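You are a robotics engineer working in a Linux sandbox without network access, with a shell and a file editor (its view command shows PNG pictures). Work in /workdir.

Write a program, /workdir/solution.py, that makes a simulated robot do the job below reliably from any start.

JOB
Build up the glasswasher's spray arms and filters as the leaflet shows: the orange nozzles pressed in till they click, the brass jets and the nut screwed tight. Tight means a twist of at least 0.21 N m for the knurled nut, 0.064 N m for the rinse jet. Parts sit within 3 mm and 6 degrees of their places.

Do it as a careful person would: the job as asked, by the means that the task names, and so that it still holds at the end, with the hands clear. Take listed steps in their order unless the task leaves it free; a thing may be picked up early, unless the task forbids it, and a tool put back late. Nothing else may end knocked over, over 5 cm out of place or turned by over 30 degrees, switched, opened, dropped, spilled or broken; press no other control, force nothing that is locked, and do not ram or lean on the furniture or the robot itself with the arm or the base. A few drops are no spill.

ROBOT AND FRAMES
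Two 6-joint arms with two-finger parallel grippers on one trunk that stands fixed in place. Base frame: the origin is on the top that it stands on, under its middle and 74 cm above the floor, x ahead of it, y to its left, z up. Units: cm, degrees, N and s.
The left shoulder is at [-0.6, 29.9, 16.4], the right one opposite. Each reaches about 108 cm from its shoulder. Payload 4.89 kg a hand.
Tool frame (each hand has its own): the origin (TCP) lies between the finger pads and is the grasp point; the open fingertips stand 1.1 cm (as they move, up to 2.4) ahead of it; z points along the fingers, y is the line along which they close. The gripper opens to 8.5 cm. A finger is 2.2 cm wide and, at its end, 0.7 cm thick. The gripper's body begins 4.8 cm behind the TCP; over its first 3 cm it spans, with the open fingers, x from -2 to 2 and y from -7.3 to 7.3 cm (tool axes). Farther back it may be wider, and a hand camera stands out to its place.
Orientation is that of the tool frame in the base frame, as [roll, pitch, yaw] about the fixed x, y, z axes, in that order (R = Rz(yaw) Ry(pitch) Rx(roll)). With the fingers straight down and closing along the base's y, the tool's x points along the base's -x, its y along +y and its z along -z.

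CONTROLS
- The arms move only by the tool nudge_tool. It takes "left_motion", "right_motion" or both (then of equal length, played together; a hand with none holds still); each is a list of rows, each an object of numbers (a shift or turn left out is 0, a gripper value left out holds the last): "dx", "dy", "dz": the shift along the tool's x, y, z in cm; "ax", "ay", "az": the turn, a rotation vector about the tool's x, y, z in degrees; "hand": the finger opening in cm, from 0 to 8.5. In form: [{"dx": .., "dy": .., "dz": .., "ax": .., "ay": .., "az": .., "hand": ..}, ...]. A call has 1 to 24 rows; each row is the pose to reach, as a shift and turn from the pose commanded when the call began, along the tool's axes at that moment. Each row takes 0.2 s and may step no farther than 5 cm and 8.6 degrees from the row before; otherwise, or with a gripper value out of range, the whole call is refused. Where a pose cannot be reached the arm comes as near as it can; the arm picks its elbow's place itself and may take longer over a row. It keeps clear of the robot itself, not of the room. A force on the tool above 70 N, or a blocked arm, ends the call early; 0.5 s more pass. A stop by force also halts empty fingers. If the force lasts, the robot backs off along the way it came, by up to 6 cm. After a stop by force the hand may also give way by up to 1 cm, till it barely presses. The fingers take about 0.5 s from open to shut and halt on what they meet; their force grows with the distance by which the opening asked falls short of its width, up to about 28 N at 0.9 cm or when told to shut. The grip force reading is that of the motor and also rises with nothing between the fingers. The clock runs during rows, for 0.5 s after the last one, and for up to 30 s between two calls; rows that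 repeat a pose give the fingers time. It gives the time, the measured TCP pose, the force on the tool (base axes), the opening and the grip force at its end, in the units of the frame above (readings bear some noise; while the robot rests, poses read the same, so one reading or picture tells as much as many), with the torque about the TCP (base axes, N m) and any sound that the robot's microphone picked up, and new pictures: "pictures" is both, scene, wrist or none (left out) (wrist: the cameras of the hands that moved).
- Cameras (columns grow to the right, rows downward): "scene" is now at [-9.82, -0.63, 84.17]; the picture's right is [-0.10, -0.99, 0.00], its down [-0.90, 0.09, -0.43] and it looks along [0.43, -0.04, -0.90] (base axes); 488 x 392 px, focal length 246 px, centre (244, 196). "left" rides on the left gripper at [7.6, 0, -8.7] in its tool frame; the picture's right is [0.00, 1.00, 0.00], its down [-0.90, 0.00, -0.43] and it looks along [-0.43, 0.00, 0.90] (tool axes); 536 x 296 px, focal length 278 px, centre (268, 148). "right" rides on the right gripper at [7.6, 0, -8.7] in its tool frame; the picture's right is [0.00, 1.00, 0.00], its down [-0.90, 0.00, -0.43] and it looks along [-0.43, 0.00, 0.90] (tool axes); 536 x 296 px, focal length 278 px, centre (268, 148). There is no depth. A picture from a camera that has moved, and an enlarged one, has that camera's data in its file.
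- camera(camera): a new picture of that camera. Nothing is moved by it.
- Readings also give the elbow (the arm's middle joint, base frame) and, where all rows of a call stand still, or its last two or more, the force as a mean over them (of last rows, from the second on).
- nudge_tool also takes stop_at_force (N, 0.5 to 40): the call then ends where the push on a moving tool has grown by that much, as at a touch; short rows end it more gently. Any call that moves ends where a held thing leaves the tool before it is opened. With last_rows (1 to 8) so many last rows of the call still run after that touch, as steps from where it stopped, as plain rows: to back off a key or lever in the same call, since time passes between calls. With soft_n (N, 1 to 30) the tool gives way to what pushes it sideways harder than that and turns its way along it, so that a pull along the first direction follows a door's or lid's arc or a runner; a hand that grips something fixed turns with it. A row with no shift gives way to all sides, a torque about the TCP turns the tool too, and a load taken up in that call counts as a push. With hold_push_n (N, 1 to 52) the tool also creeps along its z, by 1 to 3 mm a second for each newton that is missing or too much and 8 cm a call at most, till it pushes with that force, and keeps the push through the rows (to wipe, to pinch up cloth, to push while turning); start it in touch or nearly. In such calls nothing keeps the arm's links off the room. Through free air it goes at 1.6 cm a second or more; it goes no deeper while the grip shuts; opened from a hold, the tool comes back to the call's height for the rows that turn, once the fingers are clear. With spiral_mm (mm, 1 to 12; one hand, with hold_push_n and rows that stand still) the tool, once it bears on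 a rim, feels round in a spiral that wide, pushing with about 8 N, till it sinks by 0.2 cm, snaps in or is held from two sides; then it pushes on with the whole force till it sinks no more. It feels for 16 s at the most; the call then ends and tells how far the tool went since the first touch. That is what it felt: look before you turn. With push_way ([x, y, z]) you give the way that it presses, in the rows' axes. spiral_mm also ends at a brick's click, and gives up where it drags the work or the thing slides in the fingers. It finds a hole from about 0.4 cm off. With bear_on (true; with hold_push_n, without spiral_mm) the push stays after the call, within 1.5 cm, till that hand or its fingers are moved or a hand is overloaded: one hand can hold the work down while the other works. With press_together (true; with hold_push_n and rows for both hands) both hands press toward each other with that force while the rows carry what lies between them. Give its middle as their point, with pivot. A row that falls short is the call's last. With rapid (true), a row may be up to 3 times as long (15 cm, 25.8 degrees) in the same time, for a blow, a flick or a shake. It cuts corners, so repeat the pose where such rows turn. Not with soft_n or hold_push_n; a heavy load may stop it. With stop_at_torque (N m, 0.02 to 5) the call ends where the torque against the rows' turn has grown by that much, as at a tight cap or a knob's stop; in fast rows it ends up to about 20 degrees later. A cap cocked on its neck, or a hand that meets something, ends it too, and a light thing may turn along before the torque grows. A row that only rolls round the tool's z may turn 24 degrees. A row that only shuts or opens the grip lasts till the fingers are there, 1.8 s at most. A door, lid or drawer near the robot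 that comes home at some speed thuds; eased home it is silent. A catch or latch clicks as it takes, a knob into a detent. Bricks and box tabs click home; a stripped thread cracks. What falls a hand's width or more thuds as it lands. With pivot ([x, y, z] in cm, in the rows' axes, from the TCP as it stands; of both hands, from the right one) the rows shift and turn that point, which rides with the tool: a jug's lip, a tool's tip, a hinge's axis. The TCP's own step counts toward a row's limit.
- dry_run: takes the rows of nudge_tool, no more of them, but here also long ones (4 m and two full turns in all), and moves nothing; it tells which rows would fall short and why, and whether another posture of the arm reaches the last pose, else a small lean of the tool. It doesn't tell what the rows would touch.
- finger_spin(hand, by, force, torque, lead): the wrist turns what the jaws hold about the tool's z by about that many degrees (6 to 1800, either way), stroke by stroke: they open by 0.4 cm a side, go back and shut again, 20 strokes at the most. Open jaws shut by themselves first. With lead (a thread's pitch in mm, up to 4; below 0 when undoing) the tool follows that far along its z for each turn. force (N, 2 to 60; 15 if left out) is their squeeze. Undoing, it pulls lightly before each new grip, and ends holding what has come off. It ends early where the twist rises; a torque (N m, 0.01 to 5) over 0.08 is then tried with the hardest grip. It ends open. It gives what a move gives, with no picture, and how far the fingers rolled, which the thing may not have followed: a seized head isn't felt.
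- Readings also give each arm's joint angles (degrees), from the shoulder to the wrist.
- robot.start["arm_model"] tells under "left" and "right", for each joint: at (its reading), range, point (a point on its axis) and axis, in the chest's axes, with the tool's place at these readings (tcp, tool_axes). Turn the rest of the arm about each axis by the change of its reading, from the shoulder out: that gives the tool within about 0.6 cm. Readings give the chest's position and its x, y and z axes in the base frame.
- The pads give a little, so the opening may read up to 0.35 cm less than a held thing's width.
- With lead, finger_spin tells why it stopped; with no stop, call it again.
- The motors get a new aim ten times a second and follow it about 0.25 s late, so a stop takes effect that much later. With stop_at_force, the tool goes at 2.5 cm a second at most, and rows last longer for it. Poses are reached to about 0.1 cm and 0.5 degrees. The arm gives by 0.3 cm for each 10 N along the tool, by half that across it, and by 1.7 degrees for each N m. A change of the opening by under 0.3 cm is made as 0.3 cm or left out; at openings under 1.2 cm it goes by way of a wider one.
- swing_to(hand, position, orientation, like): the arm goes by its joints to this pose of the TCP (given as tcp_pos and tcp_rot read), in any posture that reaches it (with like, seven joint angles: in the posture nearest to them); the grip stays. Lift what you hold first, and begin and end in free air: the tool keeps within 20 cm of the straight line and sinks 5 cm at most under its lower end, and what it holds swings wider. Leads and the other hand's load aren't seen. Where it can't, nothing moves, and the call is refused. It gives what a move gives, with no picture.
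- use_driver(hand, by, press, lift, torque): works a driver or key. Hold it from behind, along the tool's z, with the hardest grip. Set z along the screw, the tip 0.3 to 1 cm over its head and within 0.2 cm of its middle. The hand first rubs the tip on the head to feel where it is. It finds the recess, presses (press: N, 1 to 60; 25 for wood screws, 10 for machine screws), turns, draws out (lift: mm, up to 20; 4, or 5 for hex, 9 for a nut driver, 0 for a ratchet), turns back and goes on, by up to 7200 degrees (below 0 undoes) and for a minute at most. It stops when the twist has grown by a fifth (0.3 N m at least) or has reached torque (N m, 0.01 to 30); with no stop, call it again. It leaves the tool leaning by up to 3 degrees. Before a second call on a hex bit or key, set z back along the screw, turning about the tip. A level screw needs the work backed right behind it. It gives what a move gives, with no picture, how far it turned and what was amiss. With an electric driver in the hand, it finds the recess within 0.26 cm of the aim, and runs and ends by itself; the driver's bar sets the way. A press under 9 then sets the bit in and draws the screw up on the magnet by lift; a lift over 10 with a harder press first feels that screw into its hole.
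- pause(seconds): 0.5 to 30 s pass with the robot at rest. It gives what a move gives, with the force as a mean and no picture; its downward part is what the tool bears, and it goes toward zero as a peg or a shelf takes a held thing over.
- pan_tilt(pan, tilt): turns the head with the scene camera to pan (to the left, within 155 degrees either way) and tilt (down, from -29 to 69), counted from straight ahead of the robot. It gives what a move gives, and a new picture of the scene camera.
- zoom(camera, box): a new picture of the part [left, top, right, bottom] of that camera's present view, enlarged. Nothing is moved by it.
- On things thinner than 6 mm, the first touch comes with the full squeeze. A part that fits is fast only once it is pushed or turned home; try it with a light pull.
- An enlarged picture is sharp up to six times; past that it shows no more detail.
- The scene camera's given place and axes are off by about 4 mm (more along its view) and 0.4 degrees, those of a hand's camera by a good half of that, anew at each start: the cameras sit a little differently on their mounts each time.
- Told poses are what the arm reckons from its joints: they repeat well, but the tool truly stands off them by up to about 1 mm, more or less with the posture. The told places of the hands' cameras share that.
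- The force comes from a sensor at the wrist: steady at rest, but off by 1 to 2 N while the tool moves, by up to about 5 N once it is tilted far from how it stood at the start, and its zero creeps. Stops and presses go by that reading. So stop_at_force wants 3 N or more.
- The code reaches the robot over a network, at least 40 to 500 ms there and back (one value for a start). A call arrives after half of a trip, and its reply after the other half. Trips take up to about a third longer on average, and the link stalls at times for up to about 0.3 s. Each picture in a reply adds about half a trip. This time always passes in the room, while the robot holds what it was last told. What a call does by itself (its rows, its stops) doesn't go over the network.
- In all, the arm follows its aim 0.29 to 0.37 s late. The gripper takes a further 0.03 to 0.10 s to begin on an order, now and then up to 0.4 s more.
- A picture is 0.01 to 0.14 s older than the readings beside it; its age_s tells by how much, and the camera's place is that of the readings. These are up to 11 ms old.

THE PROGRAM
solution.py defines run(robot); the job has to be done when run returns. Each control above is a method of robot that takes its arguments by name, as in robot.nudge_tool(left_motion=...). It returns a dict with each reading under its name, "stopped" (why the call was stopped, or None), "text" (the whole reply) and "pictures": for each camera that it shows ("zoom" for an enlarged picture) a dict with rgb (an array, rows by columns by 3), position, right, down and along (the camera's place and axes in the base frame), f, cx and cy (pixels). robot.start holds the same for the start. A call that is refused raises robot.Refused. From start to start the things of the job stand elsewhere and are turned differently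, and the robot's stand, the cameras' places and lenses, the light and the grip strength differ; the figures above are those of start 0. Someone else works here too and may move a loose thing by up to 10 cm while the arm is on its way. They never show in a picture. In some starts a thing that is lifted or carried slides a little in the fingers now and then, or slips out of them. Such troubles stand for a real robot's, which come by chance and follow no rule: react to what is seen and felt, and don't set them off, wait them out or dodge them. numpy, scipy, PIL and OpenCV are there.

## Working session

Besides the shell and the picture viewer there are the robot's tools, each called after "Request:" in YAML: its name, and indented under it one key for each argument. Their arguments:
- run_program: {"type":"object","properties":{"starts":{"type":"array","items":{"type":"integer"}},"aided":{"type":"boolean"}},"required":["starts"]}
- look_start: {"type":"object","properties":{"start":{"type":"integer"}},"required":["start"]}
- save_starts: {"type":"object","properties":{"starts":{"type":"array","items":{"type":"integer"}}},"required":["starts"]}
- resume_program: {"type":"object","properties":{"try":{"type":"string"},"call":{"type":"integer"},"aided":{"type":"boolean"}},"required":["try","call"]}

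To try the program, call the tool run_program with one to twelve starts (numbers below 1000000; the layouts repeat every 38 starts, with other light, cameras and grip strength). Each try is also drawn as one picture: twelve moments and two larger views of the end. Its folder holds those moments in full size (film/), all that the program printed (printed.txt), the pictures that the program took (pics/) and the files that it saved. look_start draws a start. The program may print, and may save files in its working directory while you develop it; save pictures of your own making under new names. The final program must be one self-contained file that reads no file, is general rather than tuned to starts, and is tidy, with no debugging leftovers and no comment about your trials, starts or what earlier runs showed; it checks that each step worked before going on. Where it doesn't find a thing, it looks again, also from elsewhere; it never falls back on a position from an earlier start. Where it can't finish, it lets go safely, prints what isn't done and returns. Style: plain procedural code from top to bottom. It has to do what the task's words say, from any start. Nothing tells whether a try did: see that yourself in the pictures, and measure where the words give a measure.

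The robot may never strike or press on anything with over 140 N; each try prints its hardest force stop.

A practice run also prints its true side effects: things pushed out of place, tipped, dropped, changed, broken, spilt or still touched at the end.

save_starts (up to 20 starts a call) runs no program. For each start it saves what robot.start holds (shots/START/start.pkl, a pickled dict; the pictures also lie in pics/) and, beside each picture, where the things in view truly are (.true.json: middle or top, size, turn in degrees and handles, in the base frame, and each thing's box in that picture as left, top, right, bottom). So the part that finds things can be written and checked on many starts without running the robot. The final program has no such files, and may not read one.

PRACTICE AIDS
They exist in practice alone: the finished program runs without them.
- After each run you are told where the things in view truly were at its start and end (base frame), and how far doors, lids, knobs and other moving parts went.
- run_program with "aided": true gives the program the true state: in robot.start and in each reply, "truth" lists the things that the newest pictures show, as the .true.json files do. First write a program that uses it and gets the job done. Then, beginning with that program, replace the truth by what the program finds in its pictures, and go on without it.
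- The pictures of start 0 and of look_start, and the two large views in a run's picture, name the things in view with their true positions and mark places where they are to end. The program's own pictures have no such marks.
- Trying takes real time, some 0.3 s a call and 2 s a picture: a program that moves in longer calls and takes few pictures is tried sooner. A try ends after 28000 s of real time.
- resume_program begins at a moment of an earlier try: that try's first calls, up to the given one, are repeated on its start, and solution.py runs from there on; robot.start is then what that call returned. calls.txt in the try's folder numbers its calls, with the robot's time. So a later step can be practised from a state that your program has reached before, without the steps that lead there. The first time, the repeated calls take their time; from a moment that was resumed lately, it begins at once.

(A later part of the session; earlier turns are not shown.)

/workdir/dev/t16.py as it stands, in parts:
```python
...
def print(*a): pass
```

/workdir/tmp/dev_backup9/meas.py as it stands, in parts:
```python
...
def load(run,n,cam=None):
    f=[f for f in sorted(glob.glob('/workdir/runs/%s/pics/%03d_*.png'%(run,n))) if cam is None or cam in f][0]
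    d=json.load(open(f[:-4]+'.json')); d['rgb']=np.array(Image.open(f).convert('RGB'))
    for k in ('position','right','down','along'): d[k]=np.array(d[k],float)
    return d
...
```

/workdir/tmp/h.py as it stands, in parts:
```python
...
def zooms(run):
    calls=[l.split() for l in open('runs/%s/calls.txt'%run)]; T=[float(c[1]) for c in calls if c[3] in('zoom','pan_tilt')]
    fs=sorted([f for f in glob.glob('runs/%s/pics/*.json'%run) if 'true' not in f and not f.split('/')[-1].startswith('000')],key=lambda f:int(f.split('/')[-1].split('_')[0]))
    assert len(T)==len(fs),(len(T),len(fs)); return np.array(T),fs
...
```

View /workdir/tmp/m.png

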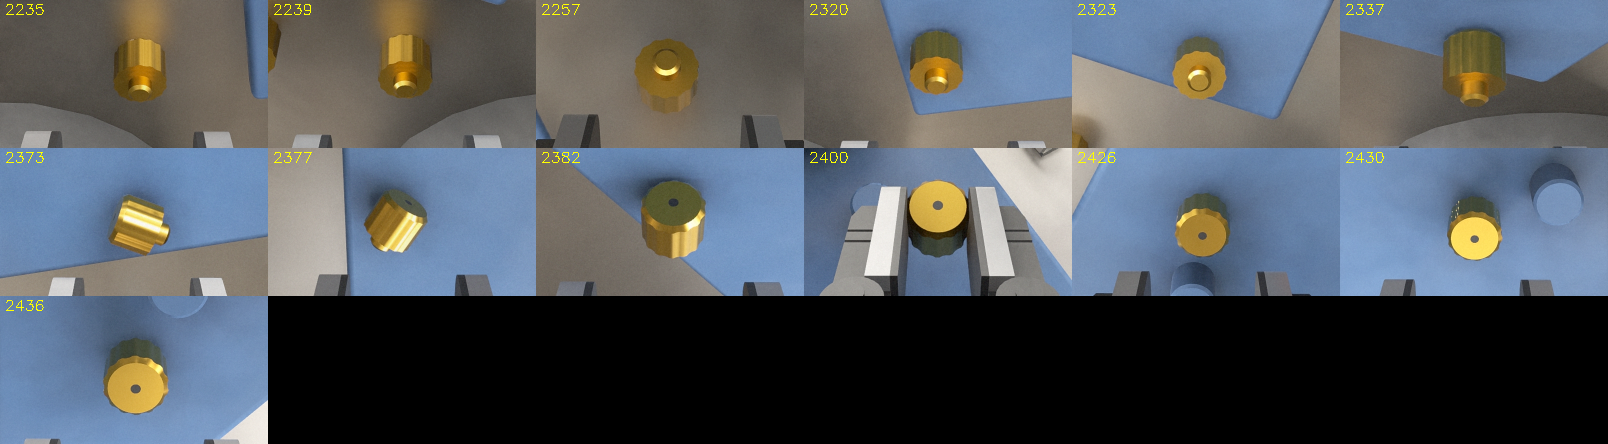

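```bash
cd /workdir && cat > tmp/q239.py <<'E'
__name__='x'
import sys; sys.argv=sys.argv[:1]
exec(open('tmp/h.py').read())
T,fs=zooms('063_start239')
for t,f in zip(T,fs):
    if 2230<=t<=2475:
        j=json.load(open(f))
        if j['position'][2]<70: print(round(t), np.round(j['position'],1), np.round(j['along'],2))
E
python tmp/q239.py; sed -n 229,276p solution.py; sed -n 1440,1572p solution.py
```

```text
2235 [ 15.2 -17.8  15.9] [-0.12 -0.7  -0.7 ]
2239 [ 27.1 -27.9  16. ] [-0.67 -0.24 -0.7 ]
2257 [ 16.1 -27.2  17.2] [-0.21 -0.36 -0.91]
2320 [ 20.7 -16.5  17.6] [-0.12 -0.7  -0.7 ]
2323 [ 27.9 -28.   24.6] [-0.41 -0.15 -0.9 ]
2337 [ 31.5 -23.7   9.8] [-0.79 -0.46 -0.42]
2373 [ 29.9 -25.2  19.1] [-0.07 -0.42 -0.9 ]
2377 [ 20.5 -33.1  19.1] [ 0.43  0.   -0.9 ]
2382 [ 16.1 -25.5  12.3] [ 0.69 -0.44 -0.57]
2400 [ 37.5 -24.5  17.5] [ 0.29  0.49 -0.82]
2426 [ 44.5 -26.5  18.9] [-0.21  0.37 -0.9 ]
2430 [ 32.5 -19.6  18.8] [ 0.43 -0.   -0.9 ]
2436 [ 35.2 -14.1  18. ] [ 0.31 -0.31 -0.9 ]
2453 [19.3 -4.6 27.9] [ 0.31  0.3  -0.9 ]
2453 [19.3 -4.6 27.9] [ 0.31  0.3  -0.9 ]
2454 [19.3 -4.6 27.9] [ 0.31  0.3  -0.9 ]
2470 [17.5 -4.  30.4] [ 0.29  0.31 -0.91]
2474 [15.3 -0.2 29.9] [ 0.42  0.1  -0.9 ]
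def furniture():
    return ROOM + (placed(BESIDE_BOARD, WORLD["board"]["pose"]) if "board" in WORLD else [])


def search_area():
    """The ranges of x and of y in which parts are looked for."""
    return np.array([(-11, 64), np.add((-52, 47), round(WORLD["board"]["pose"][1, 3]))])


def from_base(hand, point):
    return length(point[:2] - (6, -42 * SIDE[hand]))


def arm_frames(hand, q):
    """Frames at the shoulder, the elbow, the first wrist joint and the tool."""
    side = SIDE[hand]
    shoulder = shift(6, -42 * side, 16.4) @ turn("z", side * q[0]) @ turn("y", q[1])
    elbow = shoulder @ shift(z=42.5) @ turn("y", q[2])
    wrist = elbow @ shift(z=39.2) @ turn("y", -q[3])
    tool = (wrist @ shift(10, 13.4 * side) @ turn("x", side * (90 - q[4])) @ turn("y", 180)
            @ turn("z", side * q[5]) @ shift(z=24.2))
    return shoulder, elbow, wrist, tool


def joints_for(hand, tool):
    """The joint angles that reach a pose with the elbow up, or None."""
    side = SIDE[hand]
    wrist = carry(tool, (0, 0, -24.2)) - (6, -42 * side, 16.4)
    radius = length(wrist[:2])
    if radius < 16:
        return None
    swing = heading(wrist) - side * np.degrees(np.arcsin(13.4 / radius))
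    m = turn("z", -swing) @ tool @ turn("y", 180)
    pitch, roll, spin = np.degrees([np.arctan2(m[0, 2], m[2, 2]), np.arcsin(np.clip(-m[1, 2], -1, 1)),
                                    np.arctan2(m[1, 0], m[1, 1])])
    x, _, z = carry(turn("z", -swing), wrist) - carry(turn("y", pitch), (10, 0, 0))
    bend = (x * x + z * z - 42.5 ** 2 - 39.2 ** 2) / (2 * 42.5 * 39.2)
    if abs(bend) > 1:
        return None
    elbow = np.degrees(np.arccos(bend))
    lift = np.degrees(np.arctan2(x, z) - np.arctan2(39.2 * np.sqrt(1 - bend ** 2), 42.5 + 39.2 * bend))
    q = np.array([side * swing, lift, elbow, lift + elbow - pitch, 90 - side * roll, -side * spin])
    return q if (q > JOINT_LOW).all() and (q < JOINT_HIGH).all() else None


def joints_now(hand):
    return np.delete(READ[hand + "_joint angles"], 2)

def awkwardness(hand, tool, width, spare, offsets, pack):
    """How cramped the hand is as it opens, shuts, backs off and shifts by offsets; infinite where it can't."""
    opened, shut = hand_balls(width + spare), hand_balls(width)
    checks = [(tool, opened), (tool, shut)] + [(tool @ shift(z=-back), opened) for back in (5, 2.5, 1)]
    checks += [(shift(*offset) @ tool, shut) for offset in offsets]
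    bumps = sum(length(off[:3, 3]) < 0.35 and off[2, 2] > 0.99 and abs(off[1, 1]) > 0.98
                for off in (inverse(tool) @ pose for pose in BUMPED))
    if bumps > 1 or any(clearance(hand, pose, balls, pack) < 0.03 for pose, balls in checks):
        return np.inf
    q = joints_for(hand, tool)
    to_limits = np.minimum(q - JOINT_LOW, JOINT_HIGH - q)
    balls = moved_balls(tool, opened)
    strays = np.array([(x * far, y * far, 0) for far in (0.3, 0.8) for x, y in ((1, 0), (0, 1), (-1, 0), (0, -1))])
    gaps = distances((balls[:, :3] + strays[:, None]).reshape(-1, 3), pack).reshape(len(strays), -1) - balls[:, 3]
    to_trunk = least_gap(balls, packed(upper_arm(hand, q) + upper_arm(OTHER[hand], PARKED[OTHER[hand]])))
    return ((gaps.min(1) < 0) @ np.repeat((1.2, 0.3), 4) + abs(q[5]) / 300 + 2 * ramp(to_limits, 15, 0).sum()
            + 6 * ramp(to_trunk, 6, 0) + 3 * bumps)


def free_spots(name):
    """Level places with room round them to set a part down, as (cost, point), the best first."""
    kind, pack = WORLD[name]["kind"], obstacles("left", without=[name])
    size = {"overflow pipe": 5.0, "wash arm": 12.0, "rinse arm": 12.0}.get(kind, SHAPES[kind]["radius"] + 0.8)
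    around = np.array([(np.cos(a), np.sin(a), 0) for a in np.arange(12) * np.pi / 6])
    if "holes" in SHAPES[kind]:
        footprint = np.array([(x, y, 0) for x in np.linspace(-size, size, 13) for y in (-2.2, 0, 2.2)])
    else:
        footprint = np.concatenate([around * far for far in np.linspace(0, size, 4)])
    surroundings = np.concatenate([around * far for far in (3.0, 4.0, 5.5)])
    spots, hands = [], [hand for hand in SIDE if from_base(hand, WORLD["plate"]["pose"][:3, 3]) < 80]
    for x, y in itertools.product(np.arange(18.0, 45, 1.5), np.arange(-43, 41, 1.5) + WORLD["board"]["pose"][1, 3]):
        spot = np.array([x, y, floor_at((x, y, 0))])
        if any(27 < from_base(hand, spot) < 88 for hand in hands):
            gaps = distances(np.r_[footprint, surroundings] + spot + (0, 0, 0.5), pack)
            if spot[2] < PLATE_TOP and np.abs(gaps[:len(footprint)] - 0.5).max() < 0.1:
                cost = 0.15 * (gaps < 0.4).sum() + length(spot - place_of(WORLD[name])) / 40 + abs(x - 30) / 30
                spots.append((cost + unrest(name), spot))
    chosen = []
    for cost, spot in sorted(spots, key=lambda pair: pair[0]):
        if len(chosen) < 20 and all(length(spot - other) > 4 + len(chosen) / 4 for _, other in chosen):
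            chosen.append((cost, spot))
    return chosen


def best_release(hand, name, way, spots, packs):
    """The least awkward pose for a held part on one of these spots, or with none at its place, as (cost, pose)."""
    kind = WORLD[name]["kind"]
    spins = range(0, 360, 15 if "tubes" in SHAPES[kind] else 180)
    if spots is None:
        free = SEATS[name][3]
        rises = [(0, 0, height) for height in (free / 2, free, free + 3)]
        goals = [(0, seat_of(name) @ turn("z", spin)) for spin in spins]
    else:
        rises = [(0, 0, 3)]
        goals = [(cost, shift(*spot) @ turn("z", spin) @ way["rest"]) for cost, spot in spots for spin in spins]
    best = (np.inf, None)
    for cost, pose in goals:
        if cost < best[0]:
            cost += awkwardness(hand, pose @ way["grip"], way["width"], 0.5, rises, packs[hand]) + unrest(name)
        for degrees in (-12, 12) if spots is None and kind == "wash nozzle" and cost < best[0] else ():
            turned = pose @ turn("z", degrees) @ way["grip"]
            cost += 5 * (clearance(hand, turned, hand_balls(way["width"]), packs[hand]) < 0.03)
        if cost < best[0] and abs(lean_of(pose) - 90) < 35:
            next_grip = shift(*carry(pose, middle_of(kind))) @ downward(heading(-pose[:3, 2]), 30) @ shift(z=-2.5)
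            cost += min(awkwardness(either, next_grip, 2 * GRIPS[kind][0], 1.2, (), packs[either]) for either in SIDE)
        if cost < best[0]:
            best = cost, pose
    return best


def best_move(name, ways, spots, packs):
    """The cheapest of these ways, completed by the hand, the fingers' spare opening and the part's goal; or None."""
    best, releases, sideways = dict(cost=np.inf), {}, way_out(name)
    for way, hand in itertools.product(sorted(ways, key=lambda one: one["cost"]), SIDE):
        out = way.get("out", sideways)
        offsets = [out + (0, 0, 3)] + [out] * int(out.any())
        for spare, penalty in ((1.2, 0), (0.6, 1)):
            cost = way["cost"] + penalty + unrest(name)
            if cost < best["cost"]:
                cost += awkwardness(hand, way["pose"] @ way["grip"], way["width"], spare, offsets, packs[hand])
            if cost < best["cost"]:
                key = hand, way["grip"].round(2).tobytes()
                if key not in releases:
                    releases[key] = best_release(hand, name, way, spots, packs)
                if cost + releases[key][0] < best["cost"]:
                    best = dict(way, cost=cost + releases[key][0], hand=hand, spare=spare, out=out,
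                                goal=releases[key][1], final=spots is None)
    return best if "hand" in best else None


def plan_stroke(name):
    """The hand, and its poses 7 degrees apart, for a slanted stroke that screws a part in."""
    kind, options = PARTS[name], []
    half_width, _, _, lowest = GRIPS[kind]
    packs = {hand: obstacles(hand, without=[name]) for hand in SIDE}
    for tilt in range(-30, 31, 10):
        edges, poor = grips(kind, tilt)
        edge = edges[np.where(lowest_corner(np.eye(4), edges, tilt, half_width) > lowest, poor, np.inf).argmin()]
        grip = shift(*edge) @ downward(0, tilt) @ shift(z=-fingertip(2 * half_width))
        tools = [seat_of(name) @ turn("z", -7 * step) @ grip for step in range(65)]
        for hand in SIDE:
            costs = np.array([awkwardness(hand, tool, 2 * half_width, 1.0, (), packs[hand]) for tool in tools])
            for first, count in itertools.product(range(52), (5, 7, 10, 13)):
                cost = costs[first:first + count].max() + 40 / count + abs(tilt) / 20 + unrest(name)
                options.append((cost, hand, tools[first:first + count]))
    cost, hand, tools = min(options, key=lambda option: option[0])
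    if cost == np.inf:
        raise Setback("there is no room to turn the %s" % kind)
    return hand, tools


def plan_move(name, to_place):
    """How to take a part to its place, or else a step nearer: upright, on its side or just into the open."""
    kind, lean = PARTS[name], lean_of(WORLD[name]["pose"])
    choices = [ways_to_hold(name, None)] * to_place + [ways_to_hold(name, 0)]
    if kind in ARMS:
        choices.append(ways_to_roll(name) if abs(lean - 90) < 20 else ways_by_the_hub(name))
    else:
        choices += [ways_to_hold(name, 90 if kind in FLAT_RINGS else 115)] * int(lean > 125)
        choices += [ways_to_shift(name), drawn_back(ways_to_shift(name))]
    spots = free_spots(name)
    for margin in (3.0, 1.5, 0.3):
        packs = {hand: obstacles(hand, without=[name], margin=margin) for hand in SIDE}
        for step, ways in enumerate(choices):
            choices[step] = ways = list(ways)
            move = best_move(name, ways, None if to_place and step == 0 else spots, packs)
            if move:
                return move
    return None


# ---------------------------------------------------------------- looking closely
```

```bash
cd /workdir && cmp solution.py runs/063_start263/solution.py && cmp solution.py runs/062_start188/solution.py && echo "identical to both tested batches"; sed -n 1,35p solution.py; grep -n -i "debug\|trial\|earlier run\|layout\|todo\|start [0-9]" solution.py; python -m pyflakes solution.py 2>/dev/null; grep -c "slipped" runs/06[23]_start*/printed.txt; grep -h "tight at" runs/06[23]_start*/printed.txt | awk '{k=($1=="knurled")?"nut":"jet"; v=$(NF-2); if(!(k in m)||v<m[k])m[k]=v} END{for(k in m)print k, "min", m[k]}'; grep -h "Clicks heard" runs/06[23]_start*/printed.txt | sort | uniq -c; grep -l "missed\|did not get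 round\|no room to grip" runs/06[23]_start*/printed.txt | wc -l
```

```text
identical to both tested batches
"""Build up the glasswasher's spray arms and filters as the leaflet shows.

The head camera finds the parts and the hand cameras measure them, both by fitting
edge models. Every move is planned clear of what was found. Units: cm, degrees, N.
Poses are 4 x 4 matrices; a part's z axis points up when it is in its place.
"""
import itertools
import re

import cv2
import numpy as np
from scipy import ndimage
from scipy.optimize import linear_sum_assignment
from scipy.spatial import KDTree
from scipy.spatial.transform import Rotation

RANDOM = np.random.default_rng(0)
READ = {}      # the latest readings
HEARD = []     # the snaps and clicks so far
AIM = {}       # hand -> the pose last commanded
AIM_WEIGHT = dict(left=1, right=1)  # on how many readings that pose rests
ASKED = {}     # hand -> the opening last commanded
LENS = {}      # camera -> correction of its told pose
FIRST = {}     # hand -> its camera's first picture
SURVEYS = []   # the first and the latest picture of the table from the head
WORLD = {}     # name -> {"kind", "pose"} of all that has been found
HELD = {}      # hand -> (name, pose in the tool's frame)
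SEATED = {}    # name -> pose, relative to its place, of a part that has been put there
DONE = set()   # the names of the parts that are home and fast
TRIES = {}     # name -> setbacks so far
REFUTED = []   # (kind, point) where a close look did not find that kind
BUMPED = []    # the tool's poses that the fingers could not get to, or at which they missed


# ---------------------------------------------------------------- poses
runs/062_start188/printed.txt:1
runs/062_start190/printed.txt:1
runs/062_start196/printed.txt:0
runs/062_start197/printed.txt:0
runs/062_start206/printed.txt:0
runs/062_start216/printed.txt:1
runs/063_start231/printed.txt:0
runs/063_start239/printed.txt:0
runs/063_start246/printed.txt:2
runs/063_start251/printed.txt:0
runs/063_start258/printed.txt:1
runs/063_start263/printed.txt:0
nut min 0.25
jet min 0.09
     12 Clicks heard: 6
7
```

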